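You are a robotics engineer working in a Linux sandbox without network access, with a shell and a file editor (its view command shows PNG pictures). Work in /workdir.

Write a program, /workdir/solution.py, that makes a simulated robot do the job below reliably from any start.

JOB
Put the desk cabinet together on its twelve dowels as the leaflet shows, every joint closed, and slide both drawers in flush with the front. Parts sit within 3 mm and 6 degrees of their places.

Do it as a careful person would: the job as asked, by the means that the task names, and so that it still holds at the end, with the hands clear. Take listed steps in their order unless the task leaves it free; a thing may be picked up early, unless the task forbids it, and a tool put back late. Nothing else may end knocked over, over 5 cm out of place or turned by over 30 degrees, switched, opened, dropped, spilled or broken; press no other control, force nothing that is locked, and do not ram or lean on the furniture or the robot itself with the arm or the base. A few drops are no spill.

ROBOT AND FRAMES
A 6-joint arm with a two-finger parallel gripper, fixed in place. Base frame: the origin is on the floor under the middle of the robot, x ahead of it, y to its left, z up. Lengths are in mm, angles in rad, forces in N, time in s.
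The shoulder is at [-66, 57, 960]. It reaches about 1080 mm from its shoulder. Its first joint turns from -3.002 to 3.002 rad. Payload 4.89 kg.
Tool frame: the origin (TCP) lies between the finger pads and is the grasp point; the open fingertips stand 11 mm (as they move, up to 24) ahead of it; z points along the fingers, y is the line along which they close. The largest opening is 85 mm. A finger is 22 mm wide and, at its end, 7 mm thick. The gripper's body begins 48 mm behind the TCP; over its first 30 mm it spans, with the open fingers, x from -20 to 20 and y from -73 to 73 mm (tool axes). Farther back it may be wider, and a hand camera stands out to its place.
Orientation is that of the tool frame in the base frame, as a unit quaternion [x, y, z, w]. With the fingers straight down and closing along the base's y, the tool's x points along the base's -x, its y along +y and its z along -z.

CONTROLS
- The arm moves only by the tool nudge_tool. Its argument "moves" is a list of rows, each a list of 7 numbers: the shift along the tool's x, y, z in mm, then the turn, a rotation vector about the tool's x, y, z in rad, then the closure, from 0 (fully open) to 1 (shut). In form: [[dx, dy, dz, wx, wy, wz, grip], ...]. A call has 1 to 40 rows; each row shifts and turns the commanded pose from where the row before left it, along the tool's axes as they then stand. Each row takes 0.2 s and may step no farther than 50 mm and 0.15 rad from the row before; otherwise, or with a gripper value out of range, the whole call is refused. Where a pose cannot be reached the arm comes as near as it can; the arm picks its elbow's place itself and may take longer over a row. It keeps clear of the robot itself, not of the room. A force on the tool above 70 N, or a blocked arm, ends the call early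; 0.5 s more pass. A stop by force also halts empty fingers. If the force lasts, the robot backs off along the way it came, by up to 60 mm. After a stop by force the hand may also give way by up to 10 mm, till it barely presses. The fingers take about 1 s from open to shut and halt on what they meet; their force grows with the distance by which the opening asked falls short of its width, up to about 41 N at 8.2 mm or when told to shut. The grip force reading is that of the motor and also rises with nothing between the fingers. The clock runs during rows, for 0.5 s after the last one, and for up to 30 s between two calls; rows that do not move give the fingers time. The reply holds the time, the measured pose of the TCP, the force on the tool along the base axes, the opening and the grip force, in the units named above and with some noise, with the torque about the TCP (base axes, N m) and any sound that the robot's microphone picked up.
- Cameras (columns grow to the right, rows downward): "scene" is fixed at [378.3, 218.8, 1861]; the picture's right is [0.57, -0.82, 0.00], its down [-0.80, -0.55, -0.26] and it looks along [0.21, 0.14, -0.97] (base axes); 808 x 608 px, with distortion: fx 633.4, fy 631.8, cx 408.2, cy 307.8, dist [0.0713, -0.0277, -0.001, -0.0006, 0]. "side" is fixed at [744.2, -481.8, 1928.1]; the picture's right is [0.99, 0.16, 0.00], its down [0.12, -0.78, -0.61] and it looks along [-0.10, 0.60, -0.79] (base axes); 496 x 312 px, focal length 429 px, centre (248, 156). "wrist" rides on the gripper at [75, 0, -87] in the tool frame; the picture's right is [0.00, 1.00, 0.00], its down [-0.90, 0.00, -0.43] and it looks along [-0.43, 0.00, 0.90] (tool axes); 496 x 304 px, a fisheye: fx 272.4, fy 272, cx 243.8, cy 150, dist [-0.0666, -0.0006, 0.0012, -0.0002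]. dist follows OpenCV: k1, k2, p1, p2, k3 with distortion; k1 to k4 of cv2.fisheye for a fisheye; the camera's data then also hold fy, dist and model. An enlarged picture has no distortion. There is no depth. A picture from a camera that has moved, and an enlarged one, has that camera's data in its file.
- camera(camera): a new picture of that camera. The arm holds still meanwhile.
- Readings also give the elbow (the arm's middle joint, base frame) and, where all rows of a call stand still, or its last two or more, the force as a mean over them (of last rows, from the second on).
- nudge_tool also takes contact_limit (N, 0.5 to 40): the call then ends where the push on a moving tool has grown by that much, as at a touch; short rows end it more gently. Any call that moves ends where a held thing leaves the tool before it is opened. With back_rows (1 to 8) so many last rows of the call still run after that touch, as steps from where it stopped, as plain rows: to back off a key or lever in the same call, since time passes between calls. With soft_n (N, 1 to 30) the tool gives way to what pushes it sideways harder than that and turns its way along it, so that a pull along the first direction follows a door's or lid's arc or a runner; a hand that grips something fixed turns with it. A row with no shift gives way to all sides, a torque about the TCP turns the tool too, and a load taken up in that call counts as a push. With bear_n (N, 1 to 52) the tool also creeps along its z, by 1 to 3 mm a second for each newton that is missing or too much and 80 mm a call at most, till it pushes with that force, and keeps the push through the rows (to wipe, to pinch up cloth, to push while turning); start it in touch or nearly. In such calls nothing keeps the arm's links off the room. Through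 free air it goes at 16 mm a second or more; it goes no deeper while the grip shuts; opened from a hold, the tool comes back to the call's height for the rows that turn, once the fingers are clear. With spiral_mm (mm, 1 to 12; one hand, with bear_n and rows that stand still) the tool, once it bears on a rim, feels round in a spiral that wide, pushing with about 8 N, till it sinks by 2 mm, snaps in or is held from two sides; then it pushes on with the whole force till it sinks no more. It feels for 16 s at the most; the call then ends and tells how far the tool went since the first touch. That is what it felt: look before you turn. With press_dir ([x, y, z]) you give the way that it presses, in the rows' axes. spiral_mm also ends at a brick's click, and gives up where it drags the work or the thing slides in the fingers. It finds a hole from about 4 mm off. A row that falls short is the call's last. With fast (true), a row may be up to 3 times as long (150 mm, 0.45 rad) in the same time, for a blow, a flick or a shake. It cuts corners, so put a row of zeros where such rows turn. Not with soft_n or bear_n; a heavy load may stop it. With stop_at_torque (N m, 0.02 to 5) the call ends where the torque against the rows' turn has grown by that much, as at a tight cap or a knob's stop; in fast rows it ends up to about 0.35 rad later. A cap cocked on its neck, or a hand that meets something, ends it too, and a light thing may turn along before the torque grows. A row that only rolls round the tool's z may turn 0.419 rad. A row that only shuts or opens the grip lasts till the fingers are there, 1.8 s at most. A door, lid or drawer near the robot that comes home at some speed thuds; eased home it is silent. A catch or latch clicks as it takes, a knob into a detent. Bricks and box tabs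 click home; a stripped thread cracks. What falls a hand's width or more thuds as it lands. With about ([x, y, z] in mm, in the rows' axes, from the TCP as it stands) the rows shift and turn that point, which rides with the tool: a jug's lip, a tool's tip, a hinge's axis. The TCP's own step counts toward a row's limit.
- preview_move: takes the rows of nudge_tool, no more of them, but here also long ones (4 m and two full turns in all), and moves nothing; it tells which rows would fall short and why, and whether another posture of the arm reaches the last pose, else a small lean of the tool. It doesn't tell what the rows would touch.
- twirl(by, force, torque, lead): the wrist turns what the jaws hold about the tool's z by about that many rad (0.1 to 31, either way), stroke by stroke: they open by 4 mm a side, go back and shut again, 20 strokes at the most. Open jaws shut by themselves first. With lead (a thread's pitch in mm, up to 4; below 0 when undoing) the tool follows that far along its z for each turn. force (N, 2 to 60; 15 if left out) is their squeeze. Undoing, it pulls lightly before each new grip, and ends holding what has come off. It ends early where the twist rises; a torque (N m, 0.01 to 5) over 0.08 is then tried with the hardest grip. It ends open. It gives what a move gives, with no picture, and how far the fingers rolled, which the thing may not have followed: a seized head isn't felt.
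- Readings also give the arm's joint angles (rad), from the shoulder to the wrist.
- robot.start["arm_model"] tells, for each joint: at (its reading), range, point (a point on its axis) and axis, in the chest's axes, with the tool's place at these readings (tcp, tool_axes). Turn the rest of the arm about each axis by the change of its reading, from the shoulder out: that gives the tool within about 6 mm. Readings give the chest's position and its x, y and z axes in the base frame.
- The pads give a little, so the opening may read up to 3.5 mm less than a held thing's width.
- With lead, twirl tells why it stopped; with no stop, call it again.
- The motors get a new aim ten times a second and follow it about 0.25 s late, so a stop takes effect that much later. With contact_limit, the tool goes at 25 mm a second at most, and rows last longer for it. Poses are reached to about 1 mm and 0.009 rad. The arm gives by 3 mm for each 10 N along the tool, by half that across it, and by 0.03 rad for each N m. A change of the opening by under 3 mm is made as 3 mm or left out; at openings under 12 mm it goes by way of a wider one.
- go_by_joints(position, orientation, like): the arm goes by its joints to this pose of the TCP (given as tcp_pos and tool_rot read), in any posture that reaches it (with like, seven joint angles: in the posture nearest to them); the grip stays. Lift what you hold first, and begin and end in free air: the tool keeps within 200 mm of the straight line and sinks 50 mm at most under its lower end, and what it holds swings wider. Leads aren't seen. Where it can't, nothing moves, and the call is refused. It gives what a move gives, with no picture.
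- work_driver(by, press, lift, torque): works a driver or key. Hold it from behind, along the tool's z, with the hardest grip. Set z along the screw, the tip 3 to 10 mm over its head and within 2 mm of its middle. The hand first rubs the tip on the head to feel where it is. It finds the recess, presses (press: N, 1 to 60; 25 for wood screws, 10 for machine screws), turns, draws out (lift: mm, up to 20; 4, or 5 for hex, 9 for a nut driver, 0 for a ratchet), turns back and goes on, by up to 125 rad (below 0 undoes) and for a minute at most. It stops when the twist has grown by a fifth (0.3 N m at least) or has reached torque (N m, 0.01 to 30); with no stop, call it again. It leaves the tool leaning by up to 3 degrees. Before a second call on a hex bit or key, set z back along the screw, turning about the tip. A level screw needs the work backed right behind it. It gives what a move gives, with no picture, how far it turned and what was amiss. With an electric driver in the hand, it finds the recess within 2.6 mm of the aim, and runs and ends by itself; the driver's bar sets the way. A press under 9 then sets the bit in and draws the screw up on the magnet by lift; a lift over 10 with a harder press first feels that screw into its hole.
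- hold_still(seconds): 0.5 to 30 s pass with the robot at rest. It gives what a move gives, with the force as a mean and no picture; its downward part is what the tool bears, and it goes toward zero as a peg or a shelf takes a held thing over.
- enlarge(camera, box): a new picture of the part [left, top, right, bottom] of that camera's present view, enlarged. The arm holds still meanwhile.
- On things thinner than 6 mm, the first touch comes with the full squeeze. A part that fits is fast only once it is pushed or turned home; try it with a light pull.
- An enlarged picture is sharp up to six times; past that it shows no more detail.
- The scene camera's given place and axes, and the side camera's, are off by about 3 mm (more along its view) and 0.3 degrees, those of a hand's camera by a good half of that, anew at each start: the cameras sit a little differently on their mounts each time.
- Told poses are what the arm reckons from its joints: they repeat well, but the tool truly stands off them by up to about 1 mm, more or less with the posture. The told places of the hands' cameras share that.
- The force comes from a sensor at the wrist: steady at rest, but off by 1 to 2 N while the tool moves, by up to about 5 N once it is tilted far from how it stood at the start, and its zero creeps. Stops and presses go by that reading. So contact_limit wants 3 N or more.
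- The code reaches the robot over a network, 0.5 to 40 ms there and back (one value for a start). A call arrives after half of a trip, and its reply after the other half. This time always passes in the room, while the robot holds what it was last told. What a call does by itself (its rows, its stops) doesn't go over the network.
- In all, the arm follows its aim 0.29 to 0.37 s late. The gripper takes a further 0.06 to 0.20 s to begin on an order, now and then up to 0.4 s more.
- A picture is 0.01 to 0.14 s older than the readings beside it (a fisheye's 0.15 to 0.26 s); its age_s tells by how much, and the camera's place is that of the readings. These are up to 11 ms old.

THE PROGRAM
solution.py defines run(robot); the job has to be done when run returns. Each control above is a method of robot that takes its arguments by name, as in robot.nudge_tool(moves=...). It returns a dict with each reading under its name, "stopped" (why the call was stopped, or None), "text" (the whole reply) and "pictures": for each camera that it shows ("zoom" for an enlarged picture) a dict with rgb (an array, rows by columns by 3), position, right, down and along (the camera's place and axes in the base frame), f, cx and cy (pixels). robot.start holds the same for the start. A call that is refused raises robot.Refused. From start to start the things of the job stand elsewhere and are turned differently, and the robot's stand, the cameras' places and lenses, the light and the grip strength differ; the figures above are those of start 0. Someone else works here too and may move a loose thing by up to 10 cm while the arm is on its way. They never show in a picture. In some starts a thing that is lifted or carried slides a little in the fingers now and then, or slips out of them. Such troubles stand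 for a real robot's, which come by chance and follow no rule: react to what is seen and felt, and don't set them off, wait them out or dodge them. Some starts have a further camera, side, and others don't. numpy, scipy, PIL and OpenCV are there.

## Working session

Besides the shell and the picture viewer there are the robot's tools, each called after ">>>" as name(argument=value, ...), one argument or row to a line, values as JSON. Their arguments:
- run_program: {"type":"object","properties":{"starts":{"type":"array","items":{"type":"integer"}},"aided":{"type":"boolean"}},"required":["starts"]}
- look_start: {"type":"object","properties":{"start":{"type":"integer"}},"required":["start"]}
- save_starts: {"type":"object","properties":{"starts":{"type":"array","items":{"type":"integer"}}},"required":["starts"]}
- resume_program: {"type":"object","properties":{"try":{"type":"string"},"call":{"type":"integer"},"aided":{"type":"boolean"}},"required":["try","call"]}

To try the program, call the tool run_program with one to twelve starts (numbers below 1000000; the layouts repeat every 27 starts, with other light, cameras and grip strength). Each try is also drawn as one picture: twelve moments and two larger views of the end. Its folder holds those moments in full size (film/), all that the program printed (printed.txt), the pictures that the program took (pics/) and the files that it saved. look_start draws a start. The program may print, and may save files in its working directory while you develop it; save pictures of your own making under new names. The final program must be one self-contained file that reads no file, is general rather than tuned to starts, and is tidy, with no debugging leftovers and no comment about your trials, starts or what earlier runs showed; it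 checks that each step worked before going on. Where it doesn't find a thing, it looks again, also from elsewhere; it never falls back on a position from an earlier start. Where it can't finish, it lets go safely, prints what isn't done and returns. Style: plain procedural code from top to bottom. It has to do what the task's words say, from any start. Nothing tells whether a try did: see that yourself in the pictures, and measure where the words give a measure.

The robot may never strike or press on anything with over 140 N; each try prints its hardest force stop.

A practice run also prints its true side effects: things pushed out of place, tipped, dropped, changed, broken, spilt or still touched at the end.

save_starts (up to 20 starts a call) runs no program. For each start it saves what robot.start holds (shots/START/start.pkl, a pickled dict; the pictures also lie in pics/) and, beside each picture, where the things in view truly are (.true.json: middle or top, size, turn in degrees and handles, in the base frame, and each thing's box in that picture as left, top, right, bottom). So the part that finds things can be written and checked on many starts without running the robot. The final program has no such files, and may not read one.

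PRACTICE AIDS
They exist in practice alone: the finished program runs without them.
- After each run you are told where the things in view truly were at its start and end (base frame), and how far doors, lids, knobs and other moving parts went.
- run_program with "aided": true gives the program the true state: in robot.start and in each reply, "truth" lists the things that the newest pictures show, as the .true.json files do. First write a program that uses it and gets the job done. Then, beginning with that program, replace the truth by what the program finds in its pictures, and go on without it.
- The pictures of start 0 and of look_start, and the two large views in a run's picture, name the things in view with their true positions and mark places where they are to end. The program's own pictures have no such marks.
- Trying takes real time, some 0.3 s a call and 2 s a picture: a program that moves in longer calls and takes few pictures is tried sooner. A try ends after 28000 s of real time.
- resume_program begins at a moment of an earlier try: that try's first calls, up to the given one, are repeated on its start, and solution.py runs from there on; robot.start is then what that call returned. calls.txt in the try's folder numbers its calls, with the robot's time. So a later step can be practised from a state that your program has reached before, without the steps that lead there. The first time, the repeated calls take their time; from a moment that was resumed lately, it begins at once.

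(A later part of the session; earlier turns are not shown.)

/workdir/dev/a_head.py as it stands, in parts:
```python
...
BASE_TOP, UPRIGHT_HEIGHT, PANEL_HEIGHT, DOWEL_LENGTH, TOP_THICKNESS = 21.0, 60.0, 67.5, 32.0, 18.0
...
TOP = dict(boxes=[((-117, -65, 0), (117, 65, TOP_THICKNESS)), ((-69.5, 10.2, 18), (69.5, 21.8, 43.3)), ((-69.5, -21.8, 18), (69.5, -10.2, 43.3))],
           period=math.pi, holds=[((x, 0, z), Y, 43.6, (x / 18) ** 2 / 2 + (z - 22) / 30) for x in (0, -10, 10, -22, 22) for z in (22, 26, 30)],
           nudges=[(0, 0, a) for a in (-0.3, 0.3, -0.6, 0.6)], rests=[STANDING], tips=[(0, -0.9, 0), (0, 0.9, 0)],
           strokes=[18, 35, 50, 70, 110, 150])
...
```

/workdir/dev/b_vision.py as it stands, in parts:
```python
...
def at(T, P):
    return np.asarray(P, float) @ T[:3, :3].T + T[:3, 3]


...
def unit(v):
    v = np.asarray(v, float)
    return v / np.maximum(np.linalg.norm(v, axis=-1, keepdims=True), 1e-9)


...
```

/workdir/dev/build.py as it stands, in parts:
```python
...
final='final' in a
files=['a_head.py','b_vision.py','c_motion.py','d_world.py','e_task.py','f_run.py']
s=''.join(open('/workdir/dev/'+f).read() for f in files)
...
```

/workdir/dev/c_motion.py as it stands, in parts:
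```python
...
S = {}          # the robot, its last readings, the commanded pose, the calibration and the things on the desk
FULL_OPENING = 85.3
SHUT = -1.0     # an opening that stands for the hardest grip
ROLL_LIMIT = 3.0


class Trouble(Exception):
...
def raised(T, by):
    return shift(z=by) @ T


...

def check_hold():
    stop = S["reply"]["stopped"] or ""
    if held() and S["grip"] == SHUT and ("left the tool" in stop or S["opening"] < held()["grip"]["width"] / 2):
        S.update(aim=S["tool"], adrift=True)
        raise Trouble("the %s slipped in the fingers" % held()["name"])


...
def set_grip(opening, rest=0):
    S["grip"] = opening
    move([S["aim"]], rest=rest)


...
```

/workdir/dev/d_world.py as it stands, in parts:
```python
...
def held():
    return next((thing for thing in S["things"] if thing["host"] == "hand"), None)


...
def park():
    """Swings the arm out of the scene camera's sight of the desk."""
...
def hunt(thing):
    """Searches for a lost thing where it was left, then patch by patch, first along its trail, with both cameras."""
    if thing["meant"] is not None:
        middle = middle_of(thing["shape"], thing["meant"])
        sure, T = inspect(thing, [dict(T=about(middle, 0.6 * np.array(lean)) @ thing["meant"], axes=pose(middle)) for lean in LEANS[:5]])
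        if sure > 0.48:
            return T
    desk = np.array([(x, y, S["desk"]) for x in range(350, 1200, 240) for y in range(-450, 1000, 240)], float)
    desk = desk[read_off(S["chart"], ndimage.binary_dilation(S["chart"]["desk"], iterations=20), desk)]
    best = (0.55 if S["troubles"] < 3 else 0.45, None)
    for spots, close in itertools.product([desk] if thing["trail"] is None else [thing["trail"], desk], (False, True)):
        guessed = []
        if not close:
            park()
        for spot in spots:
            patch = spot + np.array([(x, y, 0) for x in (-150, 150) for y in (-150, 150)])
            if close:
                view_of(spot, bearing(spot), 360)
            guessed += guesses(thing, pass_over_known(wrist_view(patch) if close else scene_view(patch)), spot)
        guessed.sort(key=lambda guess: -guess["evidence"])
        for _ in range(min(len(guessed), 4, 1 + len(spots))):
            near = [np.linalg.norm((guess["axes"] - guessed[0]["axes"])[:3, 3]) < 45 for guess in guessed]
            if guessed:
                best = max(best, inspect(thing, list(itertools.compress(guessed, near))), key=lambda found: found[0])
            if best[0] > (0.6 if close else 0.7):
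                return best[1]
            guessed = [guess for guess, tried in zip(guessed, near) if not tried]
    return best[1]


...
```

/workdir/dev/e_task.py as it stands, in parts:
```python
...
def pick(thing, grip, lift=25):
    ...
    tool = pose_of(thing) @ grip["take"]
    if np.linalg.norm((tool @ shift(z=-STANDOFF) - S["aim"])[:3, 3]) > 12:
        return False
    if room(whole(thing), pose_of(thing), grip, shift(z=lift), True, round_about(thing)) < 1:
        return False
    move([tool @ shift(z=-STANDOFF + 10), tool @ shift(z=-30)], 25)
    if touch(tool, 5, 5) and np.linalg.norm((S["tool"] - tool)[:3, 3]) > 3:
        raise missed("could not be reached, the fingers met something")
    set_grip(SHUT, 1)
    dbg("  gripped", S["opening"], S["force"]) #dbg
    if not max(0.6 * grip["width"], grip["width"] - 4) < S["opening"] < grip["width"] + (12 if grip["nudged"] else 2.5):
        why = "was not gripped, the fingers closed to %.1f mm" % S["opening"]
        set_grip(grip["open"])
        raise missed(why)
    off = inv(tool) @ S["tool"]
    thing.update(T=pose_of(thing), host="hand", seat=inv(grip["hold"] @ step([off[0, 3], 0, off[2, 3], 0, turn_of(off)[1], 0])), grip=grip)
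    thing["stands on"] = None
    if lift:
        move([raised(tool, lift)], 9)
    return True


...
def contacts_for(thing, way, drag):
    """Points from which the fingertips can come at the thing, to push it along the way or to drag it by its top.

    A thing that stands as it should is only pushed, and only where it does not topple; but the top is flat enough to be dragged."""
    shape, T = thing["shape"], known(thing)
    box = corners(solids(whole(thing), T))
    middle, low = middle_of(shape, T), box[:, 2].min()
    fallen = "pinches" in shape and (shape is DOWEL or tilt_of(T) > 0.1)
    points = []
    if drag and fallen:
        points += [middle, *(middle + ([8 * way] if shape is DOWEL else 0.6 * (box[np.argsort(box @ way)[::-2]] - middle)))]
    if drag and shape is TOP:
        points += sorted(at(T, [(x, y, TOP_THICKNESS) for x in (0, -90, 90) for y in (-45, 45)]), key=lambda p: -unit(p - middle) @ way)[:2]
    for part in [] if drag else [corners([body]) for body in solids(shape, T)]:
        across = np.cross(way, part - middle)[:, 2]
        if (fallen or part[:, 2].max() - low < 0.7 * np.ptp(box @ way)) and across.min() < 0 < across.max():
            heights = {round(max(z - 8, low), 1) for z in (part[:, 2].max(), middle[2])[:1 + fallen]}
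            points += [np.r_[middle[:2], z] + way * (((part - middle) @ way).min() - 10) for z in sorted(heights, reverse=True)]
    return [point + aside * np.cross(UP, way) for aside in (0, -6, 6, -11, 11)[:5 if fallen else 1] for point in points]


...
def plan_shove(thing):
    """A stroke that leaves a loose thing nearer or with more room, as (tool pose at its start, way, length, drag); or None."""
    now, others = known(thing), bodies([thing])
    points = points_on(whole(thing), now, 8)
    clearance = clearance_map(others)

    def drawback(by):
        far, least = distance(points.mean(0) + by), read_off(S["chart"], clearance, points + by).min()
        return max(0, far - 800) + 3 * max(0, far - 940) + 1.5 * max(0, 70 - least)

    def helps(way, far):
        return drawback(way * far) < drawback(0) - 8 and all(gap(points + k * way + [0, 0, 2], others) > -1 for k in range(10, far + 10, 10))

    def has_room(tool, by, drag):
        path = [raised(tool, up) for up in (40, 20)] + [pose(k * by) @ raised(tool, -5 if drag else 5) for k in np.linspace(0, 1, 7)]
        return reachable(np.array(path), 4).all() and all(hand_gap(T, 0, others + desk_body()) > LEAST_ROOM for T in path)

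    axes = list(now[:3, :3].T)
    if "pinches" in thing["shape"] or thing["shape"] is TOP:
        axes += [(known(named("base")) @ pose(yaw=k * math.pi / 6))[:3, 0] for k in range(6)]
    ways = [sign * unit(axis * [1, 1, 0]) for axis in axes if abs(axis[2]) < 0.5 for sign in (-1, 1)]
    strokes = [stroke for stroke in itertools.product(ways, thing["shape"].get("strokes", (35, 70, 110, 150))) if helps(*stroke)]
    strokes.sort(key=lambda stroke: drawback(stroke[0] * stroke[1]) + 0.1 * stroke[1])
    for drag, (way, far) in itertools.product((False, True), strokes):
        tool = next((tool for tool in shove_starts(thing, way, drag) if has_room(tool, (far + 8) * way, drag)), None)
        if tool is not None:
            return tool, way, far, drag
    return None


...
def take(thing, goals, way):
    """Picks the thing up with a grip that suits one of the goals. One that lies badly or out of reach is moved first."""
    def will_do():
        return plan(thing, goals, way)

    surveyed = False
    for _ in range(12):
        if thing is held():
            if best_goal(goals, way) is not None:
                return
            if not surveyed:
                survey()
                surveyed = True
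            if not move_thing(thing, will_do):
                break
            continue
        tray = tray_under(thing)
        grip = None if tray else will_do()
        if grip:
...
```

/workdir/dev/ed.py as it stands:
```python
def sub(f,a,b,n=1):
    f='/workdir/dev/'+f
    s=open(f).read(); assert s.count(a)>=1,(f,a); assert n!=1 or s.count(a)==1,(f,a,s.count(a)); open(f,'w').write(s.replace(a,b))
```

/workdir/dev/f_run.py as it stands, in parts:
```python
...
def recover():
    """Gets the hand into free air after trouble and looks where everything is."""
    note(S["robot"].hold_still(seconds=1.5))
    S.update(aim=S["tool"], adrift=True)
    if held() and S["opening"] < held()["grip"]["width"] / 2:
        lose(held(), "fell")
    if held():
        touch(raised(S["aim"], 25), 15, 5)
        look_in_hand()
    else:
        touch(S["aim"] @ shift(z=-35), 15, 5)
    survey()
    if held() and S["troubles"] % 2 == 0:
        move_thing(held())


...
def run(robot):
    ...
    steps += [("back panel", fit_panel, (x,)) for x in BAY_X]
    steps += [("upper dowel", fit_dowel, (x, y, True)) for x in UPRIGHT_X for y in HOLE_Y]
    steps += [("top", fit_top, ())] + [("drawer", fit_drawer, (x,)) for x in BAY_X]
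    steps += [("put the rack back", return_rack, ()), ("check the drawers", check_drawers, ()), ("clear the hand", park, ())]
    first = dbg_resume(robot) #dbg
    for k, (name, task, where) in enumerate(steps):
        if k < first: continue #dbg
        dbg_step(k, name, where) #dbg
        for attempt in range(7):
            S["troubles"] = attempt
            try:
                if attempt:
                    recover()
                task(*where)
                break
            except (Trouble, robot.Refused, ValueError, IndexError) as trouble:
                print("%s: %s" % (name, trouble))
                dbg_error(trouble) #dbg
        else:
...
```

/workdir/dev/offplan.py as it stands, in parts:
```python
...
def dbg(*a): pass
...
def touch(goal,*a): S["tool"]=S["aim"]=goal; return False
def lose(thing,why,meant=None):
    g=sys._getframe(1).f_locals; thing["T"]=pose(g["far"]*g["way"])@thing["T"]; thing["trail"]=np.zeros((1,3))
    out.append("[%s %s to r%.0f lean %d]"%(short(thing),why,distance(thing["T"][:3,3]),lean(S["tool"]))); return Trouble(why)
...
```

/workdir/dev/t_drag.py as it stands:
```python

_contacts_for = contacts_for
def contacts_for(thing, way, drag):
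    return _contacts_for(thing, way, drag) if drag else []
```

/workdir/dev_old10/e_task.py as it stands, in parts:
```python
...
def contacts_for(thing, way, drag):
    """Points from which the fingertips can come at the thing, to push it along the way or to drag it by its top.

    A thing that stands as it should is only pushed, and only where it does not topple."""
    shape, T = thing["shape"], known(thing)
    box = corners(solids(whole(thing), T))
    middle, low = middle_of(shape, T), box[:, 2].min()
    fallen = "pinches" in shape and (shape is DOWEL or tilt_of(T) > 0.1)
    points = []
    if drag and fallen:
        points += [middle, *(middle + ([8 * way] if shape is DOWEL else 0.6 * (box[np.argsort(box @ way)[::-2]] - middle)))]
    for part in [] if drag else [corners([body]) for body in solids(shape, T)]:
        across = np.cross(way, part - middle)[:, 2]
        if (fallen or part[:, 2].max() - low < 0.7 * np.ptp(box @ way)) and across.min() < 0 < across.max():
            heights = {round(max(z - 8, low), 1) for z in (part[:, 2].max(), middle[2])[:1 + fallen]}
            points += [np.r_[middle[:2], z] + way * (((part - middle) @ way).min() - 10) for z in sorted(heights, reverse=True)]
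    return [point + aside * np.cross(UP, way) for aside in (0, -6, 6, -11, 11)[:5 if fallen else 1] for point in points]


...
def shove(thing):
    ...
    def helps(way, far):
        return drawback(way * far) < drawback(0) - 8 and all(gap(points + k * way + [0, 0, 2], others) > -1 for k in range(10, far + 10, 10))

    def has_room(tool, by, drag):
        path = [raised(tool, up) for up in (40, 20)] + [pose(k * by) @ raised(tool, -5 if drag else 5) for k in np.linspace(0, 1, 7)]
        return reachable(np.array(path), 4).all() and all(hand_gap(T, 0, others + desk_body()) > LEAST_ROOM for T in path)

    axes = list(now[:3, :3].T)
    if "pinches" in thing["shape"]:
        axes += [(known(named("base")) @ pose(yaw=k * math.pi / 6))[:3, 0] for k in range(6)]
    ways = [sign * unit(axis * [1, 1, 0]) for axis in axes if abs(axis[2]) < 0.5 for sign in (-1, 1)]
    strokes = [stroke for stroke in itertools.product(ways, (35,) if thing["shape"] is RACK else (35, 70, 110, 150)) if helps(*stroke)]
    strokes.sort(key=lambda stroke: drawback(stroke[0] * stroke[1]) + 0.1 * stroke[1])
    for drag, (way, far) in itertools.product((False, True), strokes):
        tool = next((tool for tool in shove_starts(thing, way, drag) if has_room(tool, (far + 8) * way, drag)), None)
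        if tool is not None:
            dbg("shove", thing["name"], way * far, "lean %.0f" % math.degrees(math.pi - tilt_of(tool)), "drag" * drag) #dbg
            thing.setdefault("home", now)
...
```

View /workdir/runs/044_start15/film.png

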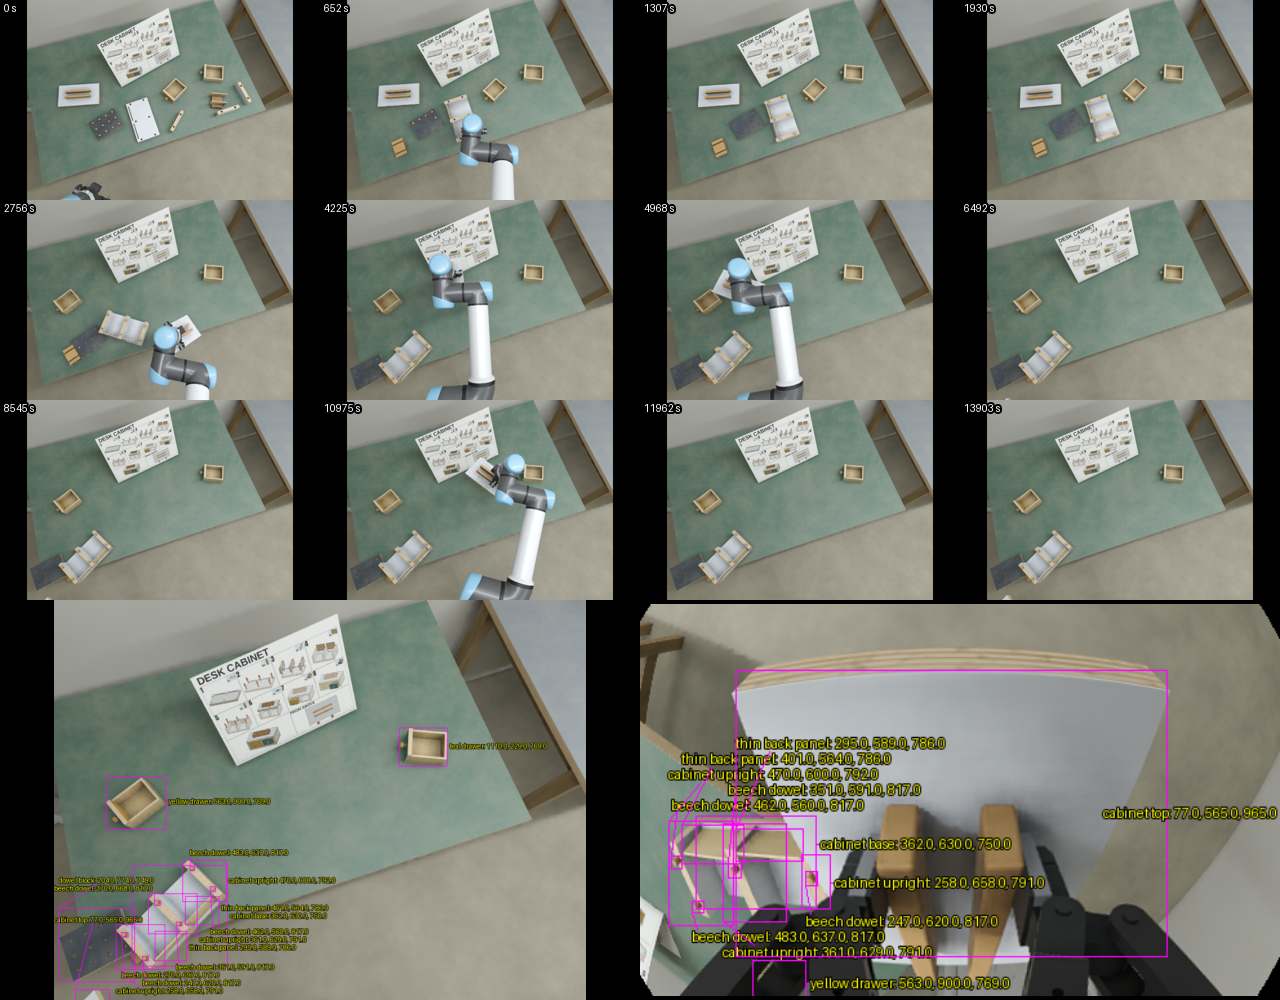

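```bash
cd /workdir/dev
python3 - <<'E'
from ed import sub
sub('e_task.py','''    A thing that stands as it should is only pushed, and only where it does not topple; but the top is flat enough to be dragged."""''',
'''    A thing that stands as it should is only pushed, and only where it does not topple."""''')
sub('e_task.py','''    if drag and shape is TOP:
        points += sorted(at(T, [(x, y, TOP_THICKNESS) for x in (0, -90, 90) for y in (-45, 45)]), key=lambda p: -unit(p - middle) @ way)[:2]
''','')
sub('e_task.py','''    if "pinches" in thing["shape"] or thing["shape"] is TOP:
''','''    if "pinches" in thing["shape"]:
''')
sub('e_task.py','''    set_grip(SHUT, 1)
    dbg("  gripped"''','''    try:
        set_grip(SHUT, 1)
    except Trouble:
        if not slipped():    # a thing that turns between the closing fingers is reported as a slip
            raise
        set_grip(SHUT, 1)
    dbg("  gripped"''')
sub('c_motion.py','''def check_hold():
    stop = S["reply"]["stopped"] or ""
    if held() and S["grip"] == SHUT and ("left the tool" in stop or S["opening"]''','''def slipped():
    return "left the tool" in (S["reply"]["stopped"] or "")


def check_hold():
    if held() and S["grip"] == SHUT and (slipped() or S["opening"]''')
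sub('c_motion.py','''ROLL_LIMIT = 3.0
''','''ROLL_LIMIT = 3.0
PATIENCE = 1500.0    # seconds after which a step is given up
''')
sub('c_motion.py','''def slipped():''','''def overdue():
    return S["reply"]["time_s"] > S["begun"] + PATIENCE


def slipped():''')
sub('d_world.py','''        guessed = []
        if not close:
            park()
''','''        if overdue():
            break
        guessed = []
        if not close:
            park()
''')
sub('e_task.py','''    for _ in range(12):
        if thing is held():
''','''    for _ in range(12):
        if overdue():
            break
        if thing is held():
''')
sub('f_run.py','''    if held() and S["opening"] < held()["grip"]["width"] / 2:
        lose(held(), "fell")
    if held():
''','''    if held() and (S["grip"] != SHUT or S["opening"] < held()["grip"]["width"] / 2):
        lose(held(), "fell")
    if not held() and S["grip"] == SHUT and S["opening"] > 2:    # something is caught in the fingers: it is set down right here
        touch(raised(S["aim"], min(0.0, S["desk"] + 30 - S["aim"][2, 3])), 3.5)
        set_grip(min(FULL_OPENING, S["opening"] + 17), 1)
    if held():
''')
sub('f_run.py','''        for attempt in range(7):
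            S["troubles"] = attempt
''','''        S["begun"] = S["reply"]["time_s"]
        for attempt in itertools.takewhile(lambda _: not overdue(), range(7)):
            S["troubles"] = attempt
''')
E
grep -h " w 0\.\| w 1\.\| w -" ../runs/04[03]_*/log.txt | grep -o " w [-0-9.]*" | sort | uniq -c; grep -n "def setup" -A6 offplan.py | head -3; sed -n '/^def recover/,/^def begin/p' f_run.py; cat z_dbg.py | head -130
```

```text
      2  w 0.0
6:def setup(s):
7-    st=pickle.load(open('/workdir/shots/%d/start.pkl'%s,'rb'))
8-    class R: start=st
def recover():
    """Gets the hand into free air after trouble and looks where everything is."""
    note(S["robot"].hold_still(seconds=1.5))
    S.update(aim=S["tool"], adrift=True)
    if held() and (S["grip"] != SHUT or S["opening"] < held()["grip"]["width"] / 2):
        lose(held(), "fell")
    if not held() and S["grip"] == SHUT and S["opening"] > 2:    # something is caught in the fingers: it is set down right here
        touch(raised(S["aim"], min(0.0, S["desk"] + 30 - S["aim"][2, 3])), 3.5)
        set_grip(min(FULL_OPENING, S["opening"] + 17), 1)
    if held():
        touch(raised(S["aim"], 25), 15, 5)
        look_in_hand()
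    else:
        touch(S["aim"] @ shift(z=-35), 15, 5)
    survey()
    if held() and S["troubles"] % 2 == 0:
        move_thing(held())


def give_up():
    """Sets down what the hand holds and gets it clear of the desk."""
    for _ in range(3):
        try:
            recover()
            if held() and not move_thing(held()):
                spot = free_spots(held(), np.eye(4))[0][:3, 3]
                travel(pointing_down(spot + [0, 0, 180], bearing(spot)))
                touch(raised(S["aim"], -160), 3.5)
                let_go(None, pose_of(held()))
            return park()
        except (Trouble, S["robot"].Refused, ValueError, IndexError) as trouble:
            print("letting go: %s" % trouble)


def begin(robot):


# ---- debugging
import pickle, time, os
np.set_printoptions(precision=1, suppress=True, linewidth=170)
DBG = dict(n=0, t0=time.time(), calls=0, log=open("log.txt", "w") if os.path.basename(os.getcwd()) not in ("workdir", "dev") else None)
SHAPES = dict(BASE=BASE, UPRIGHT=UPRIGHT, PANEL=PANEL, TOP=TOP, DRAWER=DRAWER, DOWEL=DOWEL, HOLDER=HOLDER, RACK=RACK, LEAFLET=LEAFLET)
_print = print


def print(*a):
    _print("[%.0f]" % S["reply"]["time_s"], *a, flush=True)
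    dbg("!!!!", *a)


def dbg(*a):
    _print("[%.0f]" % S["reply"]["time_s"], *a, flush=True, file=DBG["log"])


def dbg_move(reply, options):
    extra = [l for l in reply["text"].split("\n") if l.split(":")[0] not in ("time_s", "tcp_pos", "tool_rot", "contact_force", "moment", "gripper_width",
             "grasp_force", "joint angles", "elbow", "chest position", "chest axes", "mean force") and not l.startswith("joints allow") and "changed by as much" not in l]
    if extra:
        dbg("     mv", options, "p", S["tool"][:3, 3], "F", S["force"], "M", reply["moment"], "w", S["opening"], " / ".join(extra)[:230])


def dbg_fit(name, view, items, others=()):
    im = cv2.resize(view["rgb"], None, fx=1.5, fy=1.5, interpolation=cv2.INTER_CUBIC)
    for shape, T in items:
        p = edge_profiles(view, shape, T, others, 2)
        if p:
            w, v = nearest_edge(p, offsets(p, T), 1.2)
            for q, x in zip(p["uv"], v):
                cv2.circle(im, tuple(int(a) for a in np.round(((q + 0.5) * 1.5 - 0.5) * 8)), 9, (0, 255, 0) if x > 0.4 else (255, 0, 0), -1, cv2.LINE_AA, 3)
    DBG["n"] += 1
    cv2.putText(im, "%d %s t=%.0f" % (DBG["n"], name, S["reply"]["time_s"]), (5, 22), 0, 0.7, (255, 255, 0), 2)
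    cv2.imwrite("f%04d_%03d_%s.jpg" % (S["reply"]["time_s"], DBG["n"], name.replace(" ", "_")), im[..., ::-1], [cv2.IMWRITE_JPEG_QUALITY, 80])


def dbg_step(k, name, where):
    dbg("=== step", k, name, where, "real %.0f cpu %.0f" % (time.time() - DBG["t0"], time.process_time()))
    state = {key: v for key, v in S.items() if key not in ("robot", "reply", "grips")}
    state["things"] = [dict(t, shape=next(n for n, s in SHAPES.items() if s is t["shape"])) for t in S["things"]]
    small = lambda v: dict(v, img=v["img"][..., :1].astype(np.uint8), rgb=None)
    state["overview"] = small(S["overview"]); state["lens"] = dict(S["lens"], rgb=S["lens"]["rgb"][..., :1] * 0)
    if "chart" in S: state["chart"] = dict(x=S["chart"]["x"].astype(np.float32), y=S["chart"]["y"].astype(np.float32), desk=S["chart"]["desk"], cell=S["chart"]["cell"])
    import gzip
    pickle.dump((k, state), gzip.open("state%02d_%.1f.pkl" % (k, S["reply"]["time_s"]), "wb", 1))


def load_state(path):
    import gzip
    k, state = pickle.load(gzip.open(path, "rb"))
    S.update(state, grips={})
    for t in S["things"]:
        t["shape"] = SHAPES[t["shape"]]
    return k


_begin = begin


def begin(robot):
    if robot.start["time_s"] < 1:
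        return _begin(robot)
    S["robot"] = robot
    note(robot.start)


def dbg_resume(robot):
    if robot.start["time_s"] < 1:
        return 0
    k = load_state(open("/workdir/dev/resume.txt").read().strip())
    note(robot.start)
    S["adrift"] = True
    return k


def _record(function):
    def wrapped(*a):
        import sys
        view = function(*a)
        caller = sys._getframe(1)
        thing = caller.f_locals.get("thing")
        state = {key: S[key] for key in ("tool", "opening", "mount", "desk", "scene_error", "eye", "places", "aim") if key in S}
        state["things"] = [dict(t, shape=next(n for n, s in SHAPES.items() if s is t["shape"])) for t in S["things"]]
        small = dict(view, img=None, rgb=cv2.imencode(".png", view["rgb"])[1])
        with open("cases.pkl", "ab") as f:
            pickle.dump(dict(t=S["reply"]["time_s"], caller=caller.f_code.co_name, name=thing["name"] if isinstance(thing, dict) else None, state=state, view=small), f)
        return view
    return wrapped


wrist_view, scene_view = _record(wrist_view), _record(scene_view)


def dbg_error(trouble):
    if not isinstance(trouble, Trouble):
        import traceback
        dbg(traceback.format_exc())


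def dbg_final():
    robot, base = S["robot"], named("base")
    if "truth" not in robot.start or base["T"] is None:
        return
    seen = {}
    for p in [(-54, -60, 60), (54, -60, 60), (-54, 55, 60), (54, 55, 60), (-108, 0, 60), (108, 0, 60), (0, 0, 60)]:
        u, v = project(S["overview"], at(base["T"], p))
        for t in robot.enlarge(camera="scene", box=[int(u - 12), int(v - 9), int(u + 12), int(v + 9)]).get("truth", []):
            seen[t["name"], tuple(t["centre"])] = t
    b = [t for t in seen.values() if t["name"] == "cabinet base"]
    T = pose(np.r_[b[0]["centre"][:2], 740], yaw_of(base["T"])) if b else base["T"]
    lines = {}
    for key in sorted(seen):
        t = seen[key]
        lines.setdefault(t["name"], []).append("(%.0f %.0f %.0f y%.0f t%s)" % (*at(inv(T), t["centre"]), math.degrees(wrap(math.radians(t["yaw"]) - yaw_of(T), math.pi)), t.get("tilt")))
    for name in lines:
        if "dowel" in name:
            print("TRUE", name, len(lines[name]), sorted(set(l.split()[2] for l in lines[name])))
        else:
            print("TRUE", name, " ".join(lines[name]))


_run = run


def run(robot):
    _run(robot)
    dbg_final()
```

```bash
cd /workdir; ls; wc -l dev/*.py; cat dev/build.py; cat dev/f_run.py
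```

```text
dev
dev_old1
dev_old10
dev_old2
dev_old3
dev_old4
dev_old5
dev_old6
dev_old7
dev_old8
dev_old9
mont.py
pics
runs
shots
show.py
sol_033.py
sol_041.py
solution.py
start0
    89 dev/a_head.py
   385 dev/b_vision.py
     8 dev/build.py
   311 dev/c_motion.py
    30 dev/cases.py
    24 dev/col.py
   514 dev/d_world.py
    18 dev/devlib.py
    64 dev/dims.py
    19 dev/dims2.py
    19 dev/drawland.py
     1 dev/drop_cfg.py
   716 dev/e_task.py
     3 dev/ed.py
     9 dev/endchk.py
    35 dev/evalfit.py
   346 dev/f_run.py
    27 dev/flush.py
    19 dev/geo.py
    12 dev/hand.py
    18 dev/ins.py
    18 dev/leaf.py
    37 dev/mkdrops.py
    20 dev/offdrop.py
    40 dev/offland.py
    16 dev/offmap.py
    62 dev/offplan.py
    80 dev/offrand.py
    27 dev/offshove.py
    29 dev/offtip.py
    48 dev/phys.py
    24 dev/plan_draw.py
     9 dev/res.py
     6 dev/spread.py
    19 dev/sv.py
    17 dev/sv2.py
    38 dev/t1.py
     1 dev/t2.py
    29 dev/t3.py
    13 dev/t4.py
    12 dev/t5.py
    12 dev/t6.py
    41 dev/t_at.py
     4 dev/t_drag.py
    57 dev/t_drop.py
    38 dev/t_size.py
    10 dev/t_slid.py
    31 dev/t_touch.py
    49 dev/x1.py
    31 dev/x2.py
   105 dev/x3.py
    78 dev/x4.py
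    29 dev/x5.py
    13 dev/y1.py
     4 dev/y2.py
   130 dev/z_dbg.py
  3844 total
import sys
a=sys.argv[1:]
final='final' in a
files=['a_head.py','b_vision.py','c_motion.py','d_world.py','e_task.py','f_run.py']
s=''.join(open('/workdir/dev/'+f).read() for f in files)
if final: s=''.join(l for l in s.splitlines(True) if not l.rstrip().endswith('#dbg'))
else: s+=''.join(open('/workdir/dev/'+f).read() for f in ['z_dbg.py']+[f for f in a if f.endswith('.py')])
compile(s,'s','exec');open('/workdir/solution.py','w').write(s)


# ---------------------------------------------------------------- dowels, uprights, back panels and top

def part_for(place, shape):
    """The part that is meant for this place; at first, the nearest one of its kind that is left."""
    if place not in S["places"]:
        left = [thing for thing in S["things"] if thing["shape"] is shape and thing["name"] not in S["places"].values()]
        S["places"][place] = min(left, key=lambda thing: distance(known(thing)[:3, 3]) if pose_of(thing) is not None else 1e4)["name"]
    return named(S["places"][place])


def uprights_beside(bay):
    return [upright_at(x) for x in UPRIGHT_X if abs(x - bay) < 60]


def between_uprights(bay, y):
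    """The middle between the two uprights of a bay, at this depth."""
    return np.mean([T[0, 3] + T[0, 0] / T[1, 0] * (y - T[1, 3]) for T in (upright["seat"] for upright in uprights_beside(bay))])


def insert(thing, way_in, turns, depth, force, beside=(), aside=0):
    """Takes the thing and puts it into the cabinet, unless it is there."""
    base = named("base")
    if thing["host"] != "base":
        path = [known(base) @ seat for seat in way_in()]
        take(thing, [path[-1] @ turn for turn in turns], path[0] @ inv(path[-1]))
        if not put_in(base, way_in, turns, depth, force, beside, aside):
            raise Trouble("the %s did not go in" % thing["name"])


def drive_home(thing, seat, points, force, edge=None):
    """Presses on these points of a thing that is in the cabinet until it is down on its seat."""
    base = named("base")
    for _ in range(3):
        above = max(0.0, thing["seat"][2, 3] - seat[2, 3])
        lacks = [push_home(at(known(base) @ seat, point), above, force, edge) for point in points]
        if min(lacks) < -3:
            raise lose(thing, "is not in its place", known(base) @ seat)
        thing["seat"][2, 3] = seat[2, 3] + (max(lacks) - 0.5 if max(lacks) > 1.2 else 0)
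        if max(lacks) <= 1.2:
            return
        force = min(1.25 * force, 62)
    if max(lacks) > 2.2:
        raise lose(thing, "stands %.1f mm proud" % max(lacks), known(thing))


def fit_dowel(x, y, upper):
    dowel = part_for(("dowel", x, y, upper), DOWEL)

    def seat(depth):
        if upper:
            mouth = min(at(upright_at(x)["seat"], [(end, 0, UPRIGHT_HEIGHT) for end in HOLE_Y]), key=lambda p: abs(p[1] - y))
            return pose(mouth - [0, 0, depth])
        return shift(x, y, BASE_TOP - depth)

    turns = [pose(yaw=k * math.pi / 6) for k in range(12)]
    insert(dowel, lambda: straight_down(seat(9), 9), turns, 9, 16, [upright_at(x)] if upper else [])
    dowel["stands on"] = upright_at(x)["name"] if upper else None
    drive_home(dowel, seat(UPRIGHT_HOLE_DEPTH if upper else BASE_HOLE_DEPTH), [(0, 0, DOWEL_LENGTH)], 48)


def fit_upright(x):
    upright, depth = part_for(("upright", x), UPRIGHT), DOWEL_LENGTH - BASE_HOLE_DEPTH
    insert(upright, lambda: straight_down(upright_seat(x), depth), HALF_TURNS, depth, 18)
    drive_home(upright, upright_seat(x), [(0, 0, UPRIGHT_HEIGHT)], 30)


def fit_panel(bay):
    """The panel just fits between the uprights, so it goes down between them askew, is set straight, and then goes to its groove."""
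    panel = part_for(("panel", bay), PANEL)
    racked = guests(named("rack"))
    if racked and not panel["host"] and gap(points_on(PANEL, known(panel), 20), solids(BASE, known(named("base")), 70)) > 0:
        panel = racked[0]    # one that has fallen needs the rack to be stood up in, so it comes last
        S["places"]["panel", bay] = panel["name"]

    def place(y, z, yaw=0.0):
        x = between_uprights(bay, y)
        return pose((np.clip(x, bay - 0.4, bay + 0.4) if y == GROOVE_Y else x, y, BASE_TOP + z), yaw)

    def way_in():
        return [place(35, UPRIGHT_HEIGHT + 16, 0.5), place(35, 5, 0.5), place(35, 5), place(GROOVE_Y, 5), place(GROOVE_Y, -GROOVE_DEPTH)]

    insert(panel, way_in, HALF_TURNS, GROOVE_DEPTH, 12, uprights_beside(bay))
    drive_home(panel, way_in()[-1], [(0, 0, PANEL_HEIGHT)], 20, edge=yaw_of(known(named("base"))))


def fit_top():
    top, depth = named("top"), DOWEL_LENGTH - UPRIGHT_HOLE_DEPTH

    def seat():
        middle = np.mean([upright_at(x)["seat"][:2, 3] for x in UPRIGHT_X], 0)
        return pose(np.r_[middle, BASE_TOP + UPRIGHT_HEIGHT])

    insert(top, lambda: straight_down(seat(), depth), HALF_TURNS, depth, 25, aside=165)
    drive_home(top, seat(), [(x, 0, TOP_THICKNESS) for x in (-98, 98)], 40)


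# ---------------------------------------------------------------- the drawers

def tell_drawers():
    """Tells the drawers apart by the colour of one's front, against its plain wooden rim."""
    drawers = sorted((thing for thing in S["things"] if thing["shape"] is DRAWER), key=lambda thing: distance(known(thing)[:3, 3]))
    drawers = drawers[::-1] if S["troubles"] % 2 else drawers
    drawer = drawers[0]
    yaw = yaw_of(drawer["T"]) + QUARTER
    outer = math.cos(yaw - bearing(drawer["T"][:3, 3])) > 0
    view_of(at(drawer["T"], (0, -50, 40)), yaw if outer else yaw + math.pi, 250)
    view = look(drawer)

    def warmth(points):
        points = at(drawer["T"], points)
        points = points[~hidden(view["T"][:3, 3], points, bodies() + view["hand"])]
        if len(points) < 4:
            raise Trouble("the drawer's front is hidden")
        uv = project(view, points).astype(np.float32)
        colour = np.median(cv2.remap(view["img"], uv[None, :, 0], uv[None, :, 1], cv2.INTER_LINEAR)[0], 0)
        return colour[0] - colour[2]

    across = np.arange(-32, 33, 8)
    front = warmth([(x, y, z) for x in across for y in (DRAWER_FRONT - 0.3, -45.3) for z in (44, 50)])
    front -= warmth([(x, -51.5, 58) for x in across])
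    dbg("front colour", front) #dbg
    if abs(front) < 0.15:
        raise Trouble("the drawer's colour is not clear")
    for thing, bay in zip(drawers, BAY_X if front > 0 else BAY_X[::-1]):
        thing["name"] = "yellow drawer" if bay < 0 else "teal drawer"
        S["places"]["drawer", bay] = thing["name"]


def look_at_front(bay):
    """Looks at the cabinet from the front and corrects how its base, uprights and top stand. Gives the picture."""
    base = named("base")
    view_of(at(known(base), (bay, FRONT_Y - 10, 50)), yaw_of(base["T"]) + QUARTER, 220)
    view = look(base)
    look_at_parts(base, [named("top")] + [upright_at(x) for x in UPRIGHT_X], view, None)
    return view


def start_drawer(drawer, bay):
    """Carries the drawer into its bay far enough to stay there by itself.

    The uprights have play and may leave the bay too narrow, so one back corner goes in first and pushes its upright aside."""
    base = named("base")

    def place(depth, lift=4, aside=0, side=0):
        askew = about((44.2 * side, DRAWER_BACK, 0), (0, 0, 0.1 * side))
        return known(base) @ shift(bay + aside * side, FRONT_Y + depth - DRAWER_BACK, BASE_TOP + lift) @ askew

    def reached():
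        return at(inv(known(base)) @ pose_of(drawer), (0, DRAWER_BACK, 0))[1] - FRONT_Y

    for other in [thing for thing in S["things"] if thing["shape"] is DRAWER and not thing["host"] and thing is not drawer]:
        if not held() and gap(points_on(drawer_lane([bay]), known(base), 12), solids(DRAWER, known(other))) < 16:
            survey()
            move_thing(other)
            if gap(points_on(drawer_lane([bay]), known(base), 12), solids(DRAWER, known(other))) < 8:
                raise Trouble("the %s is in the way" % other["name"])
    if not held():
        look_at_front(bay)
    take(drawer, [place(75, 1)], place(-14) @ inv(place(75, 1)))
    travel(tool_for(place(-14)))
    for side in np.sign(bay) * np.array([-1, 1, -1]):
        look_in_hand()
        move([tool_for(place(-6, 4, -3, side))], 10)
        try:
            if not touch(tool_for(place(4.4, 4, -3, side)), 3.5, 1.5):
                touch(tool_for(place(4.4, 4, 3, side)), 3.5, 1)
                dbg("  corner", (inv(place(4.4, 4, 0, side)) @ pose_of(drawer))[:3, 3], S["force"]) #dbg
                touch(pose(13 * pose_of(drawer)[:3, 1]) @ S["aim"], 4.5, 1.5)
            dbg("  drawer depth", round(reached(), 1), S["force"]) #dbg
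            if reached() > 9.5:
                touch(tool_for(place(20)), 9, 2)
                touch(tool_for(place(75, 1.5)), 7, 4)
            dbg("  drawer depth", round(reached(), 1), S["force"]) #dbg
            if reached() > 70 and touch(raised(S["aim"], -9), 3, 1.5):
                dbg("  rests at", (inv(place(75, 0)) @ pose_of(drawer))[:3, 3]) #dbg
                return let_go(base, inv(base["T"]) @ place(reached(), 0))
        finally:
            if drawer is held():
                touch(pose(-(reached() + 14) * pose_of(drawer)[:3, 1]) @ S["aim"], 25, 5)
        move([tool_for(place(-14))], 8, rest=3)
    raise Trouble("the %s did not go into its bay" % drawer["name"])


def push_drawer(drawer, by):
    """Pushes the drawer in by its knob, with the side of the shut fingers."""
    T = known(named("base"))
    inward = T[:3, 1]
    tip = at(pose_of(drawer), (0, KNOB_END - 11, 24 + fingertip(0)))
    tools = [pointing_down(tip, yaw_of(T) + turn) for turn in (QUARTER, -QUARTER)]
    tool = min(tools, key=lambda T: abs(posture(T)[5] - posture(S["aim"])[5]) + 10 * (not reachable(T, 4)))
    travel(pose(-6 * inward) @ tool, 0)
    touch(pose(by * inward) @ tool, 12 + 6 * S["troubles"], 3 if by > 6 else 1)
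    drawer["seat"] = shift(y=(S["tool"][:3, 3] - tip) @ inward) @ drawer["seat"]
    move([pose(-10 * inward) @ S["aim"]], 10)


def pull_drawer(drawer, by):
    """Pulls the drawer out by its knob."""
    base = named("base")
    grip = plan(drawer, [known(drawer)], np.eye(4), grips_of(KNOB))
    if not grip or not pick(drawer, grip, 0):
        raise Trouble("the %s could not be taken by its knob" % drawer["name"])
    try:
        touch(pose(-by * base["T"][:3, 1]) @ S["aim"], 15, 1)
    finally:
        let_go(base, inv(base["T"]) @ pose_of(drawer))


def make_flush(bay, within):
    """Moves the drawer until its front is flush with the cabinet's. Gives the number of moves that it took."""
    drawer = named(S["places"]["drawer", bay])
    lost_motion = 0.2
    for moves in range(8):
        S["grip"] = SHUT
        view = look_at_front(bay)
        drawer["seat"] = pose(np.r_[drawer["seat"][:2, 3], BASE_TOP], yaw_of(drawer["seat"]))    # it lies level on the base
        if not any(look_in_seat(drawer, view, [1, 3, 0, 0, 0, 0.01], (1, span, 0, 0, 0, 0)) for span in (10, 45)):
            raise lose(drawer, "is not seen in its bay")
        proud = FRONT_Y - at(drawer["seat"], (0, DRAWER_FRONT, 0))[1]
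        dbg("  proud", round(proud, 2)) #dbg
        if abs(proud) < within + 0.1 * moves:
            return moves
        if proud > 7:
            push_drawer(drawer, proud - 4)
        elif proud > 0:
            push_drawer(drawer, proud + lost_motion)
            lost_motion += 0.6
        else:
            pull_drawer(drawer, -proud)
    raise Trouble("the %s does not stay flush" % drawer["name"])


def fit_drawer(bay):
    if ("drawer", bay) not in S["places"]:
        tell_drawers()
    drawer = named(S["places"]["drawer", bay])
    if drawer["host"] != "base":
        start_drawer(drawer, bay)
    make_flush(bay, 0.8)


def check_drawers():
    """One drawer may move while the other is pushed, so both are looked at until neither needs a move."""
    if all(sum(make_flush(bay, 1.4) for bay in BAY_X) for _ in range(4)):
        raise Trouble("the drawers do not stay flush")


# ---------------------------------------------------------------- the whole job

def return_rack():
    """Puts the rack back, if it had to be moved."""
    rack = named("rack")
    if "home" in rack and (rack is held() or np.linalg.norm((known(rack) - rack["home"])[:2, 3]) > 20):
        take(rack, [rack["home"]], LIFT)
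        set_down(rack["home"])


def find_all():
    survey()
    calibrate()


def recover():
    """Gets the hand into free air after trouble and looks where everything is."""
    note(S["robot"].hold_still(seconds=1.5))
    S.update(aim=S["tool"], adrift=True)
    if held() and (S["grip"] != SHUT or S["opening"] < held()["grip"]["width"] / 2):
        lose(held(), "fell")
    if not held() and S["grip"] == SHUT and S["opening"] > 2:    # something is caught in the fingers: it is set down right here
        touch(raised(S["aim"], min(0.0, S["desk"] + 30 - S["aim"][2, 3])), 3.5)
        set_grip(min(FULL_OPENING, S["opening"] + 17), 1)
    if held():
        touch(raised(S["aim"], 25), 15, 5)
        look_in_hand()
    else:
        touch(S["aim"] @ shift(z=-35), 15, 5)
    survey()
    if held() and S["troubles"] % 2 == 0:
        move_thing(held())


def give_up():
    """Sets down what the hand holds and gets it clear of the desk."""
    for _ in range(3):
        try:
            recover()
            if held() and not move_thing(held()):
                spot = free_spots(held(), np.eye(4))[0][:3, 3]
                travel(pointing_down(spot + [0, 0, 180], bearing(spot)))
                touch(raised(S["aim"], -160), 3.5)
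                let_go(None, pose_of(held()))
            return park()
        except (Trouble, S["robot"].Refused, ValueError, IndexError) as trouble:
            print("letting go: %s" % trouble)


def begin(robot):
    S.clear()
    S.update(robot=robot, things=[], places={}, grips={}, troubles=0, desk=DESK_HEIGHT, mount=np.eye(4), scene_error=np.eye(4),
             grip=FULL_OPENING, adrift=True)
    note(robot.start)
    learn_arm(robot.start)
    pictures = robot.start["pictures"]
    S.update(aim=S["tool"], lens=pictures["wrist"], eye=inv(S["tool"]) @ as_view(pictures["wrist"])["T"], overview=as_view(pictures["scene"]))
    for name, shape in [("leaflet", LEAFLET), ("top", TOP), ("base", BASE), ("drawer 1", DRAWER), ("drawer 2", DRAWER), ("dowel block", HOLDER),
                        ("rack", RACK), ("upright 1", UPRIGHT), ("upright 2", UPRIGHT), ("upright 3", UPRIGHT)]:
        add_thing(name, shape)
    for k, p in enumerate(HOLDER_SEATS):
        add_thing("dowel %d" % (k + 1), DOWEL, "dowel block", pose(p))
    for k, p in enumerate(RACK_SEATS):
        add_thing("back panel %d" % (k + 1), PANEL, "rack", pose(p))


def run(robot):
    begin(robot)
    steps = [("find the parts", find_all, ())]
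    steps += [("lower dowel", fit_dowel, (x, y, False)) for x in UPRIGHT_X for y in HOLE_Y]
    steps += [("middle upright", fit_upright, (0,)), ("bring the cabinet within reach", settle_cabinet, (False,))]
    steps += [("outer upright", fit_upright, (x,)) for x in UPRIGHT_X[::2]]
    steps += [("make room for the drawers", settle_cabinet, (True,))]
    steps += [("back panel", fit_panel, (x,)) for x in BAY_X]
    steps += [("upper dowel", fit_dowel, (x, y, True)) for x in UPRIGHT_X for y in HOLE_Y]
    steps += [("top", fit_top, ())] + [("drawer", fit_drawer, (x,)) for x in BAY_X]
    steps += [("put the rack back", return_rack, ()), ("check the drawers", check_drawers, ()), ("clear the hand", park, ())]
    first = dbg_resume(robot) #dbg
    for k, (name, task, where) in enumerate(steps):
        if k < first: continue #dbg
        dbg_step(k, name, where) #dbg
        S["begun"] = S["reply"]["time_s"]
        for attempt in itertools.takewhile(lambda _: not overdue(), range(7)):
            S["troubles"] = attempt
            try:
                if attempt:
                    recover()
                task(*where)
                break
            except (Trouble, robot.Refused, ValueError, IndexError) as trouble:
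                print("%s: %s" % (name, trouble))
                dbg_error(trouble) #dbg
        else:
            give_up()
            print("Not done: " + ", ".join(name for name, _, _ in steps[k:]))
            return
    print("The cabinet is together and both drawers are in.")
```

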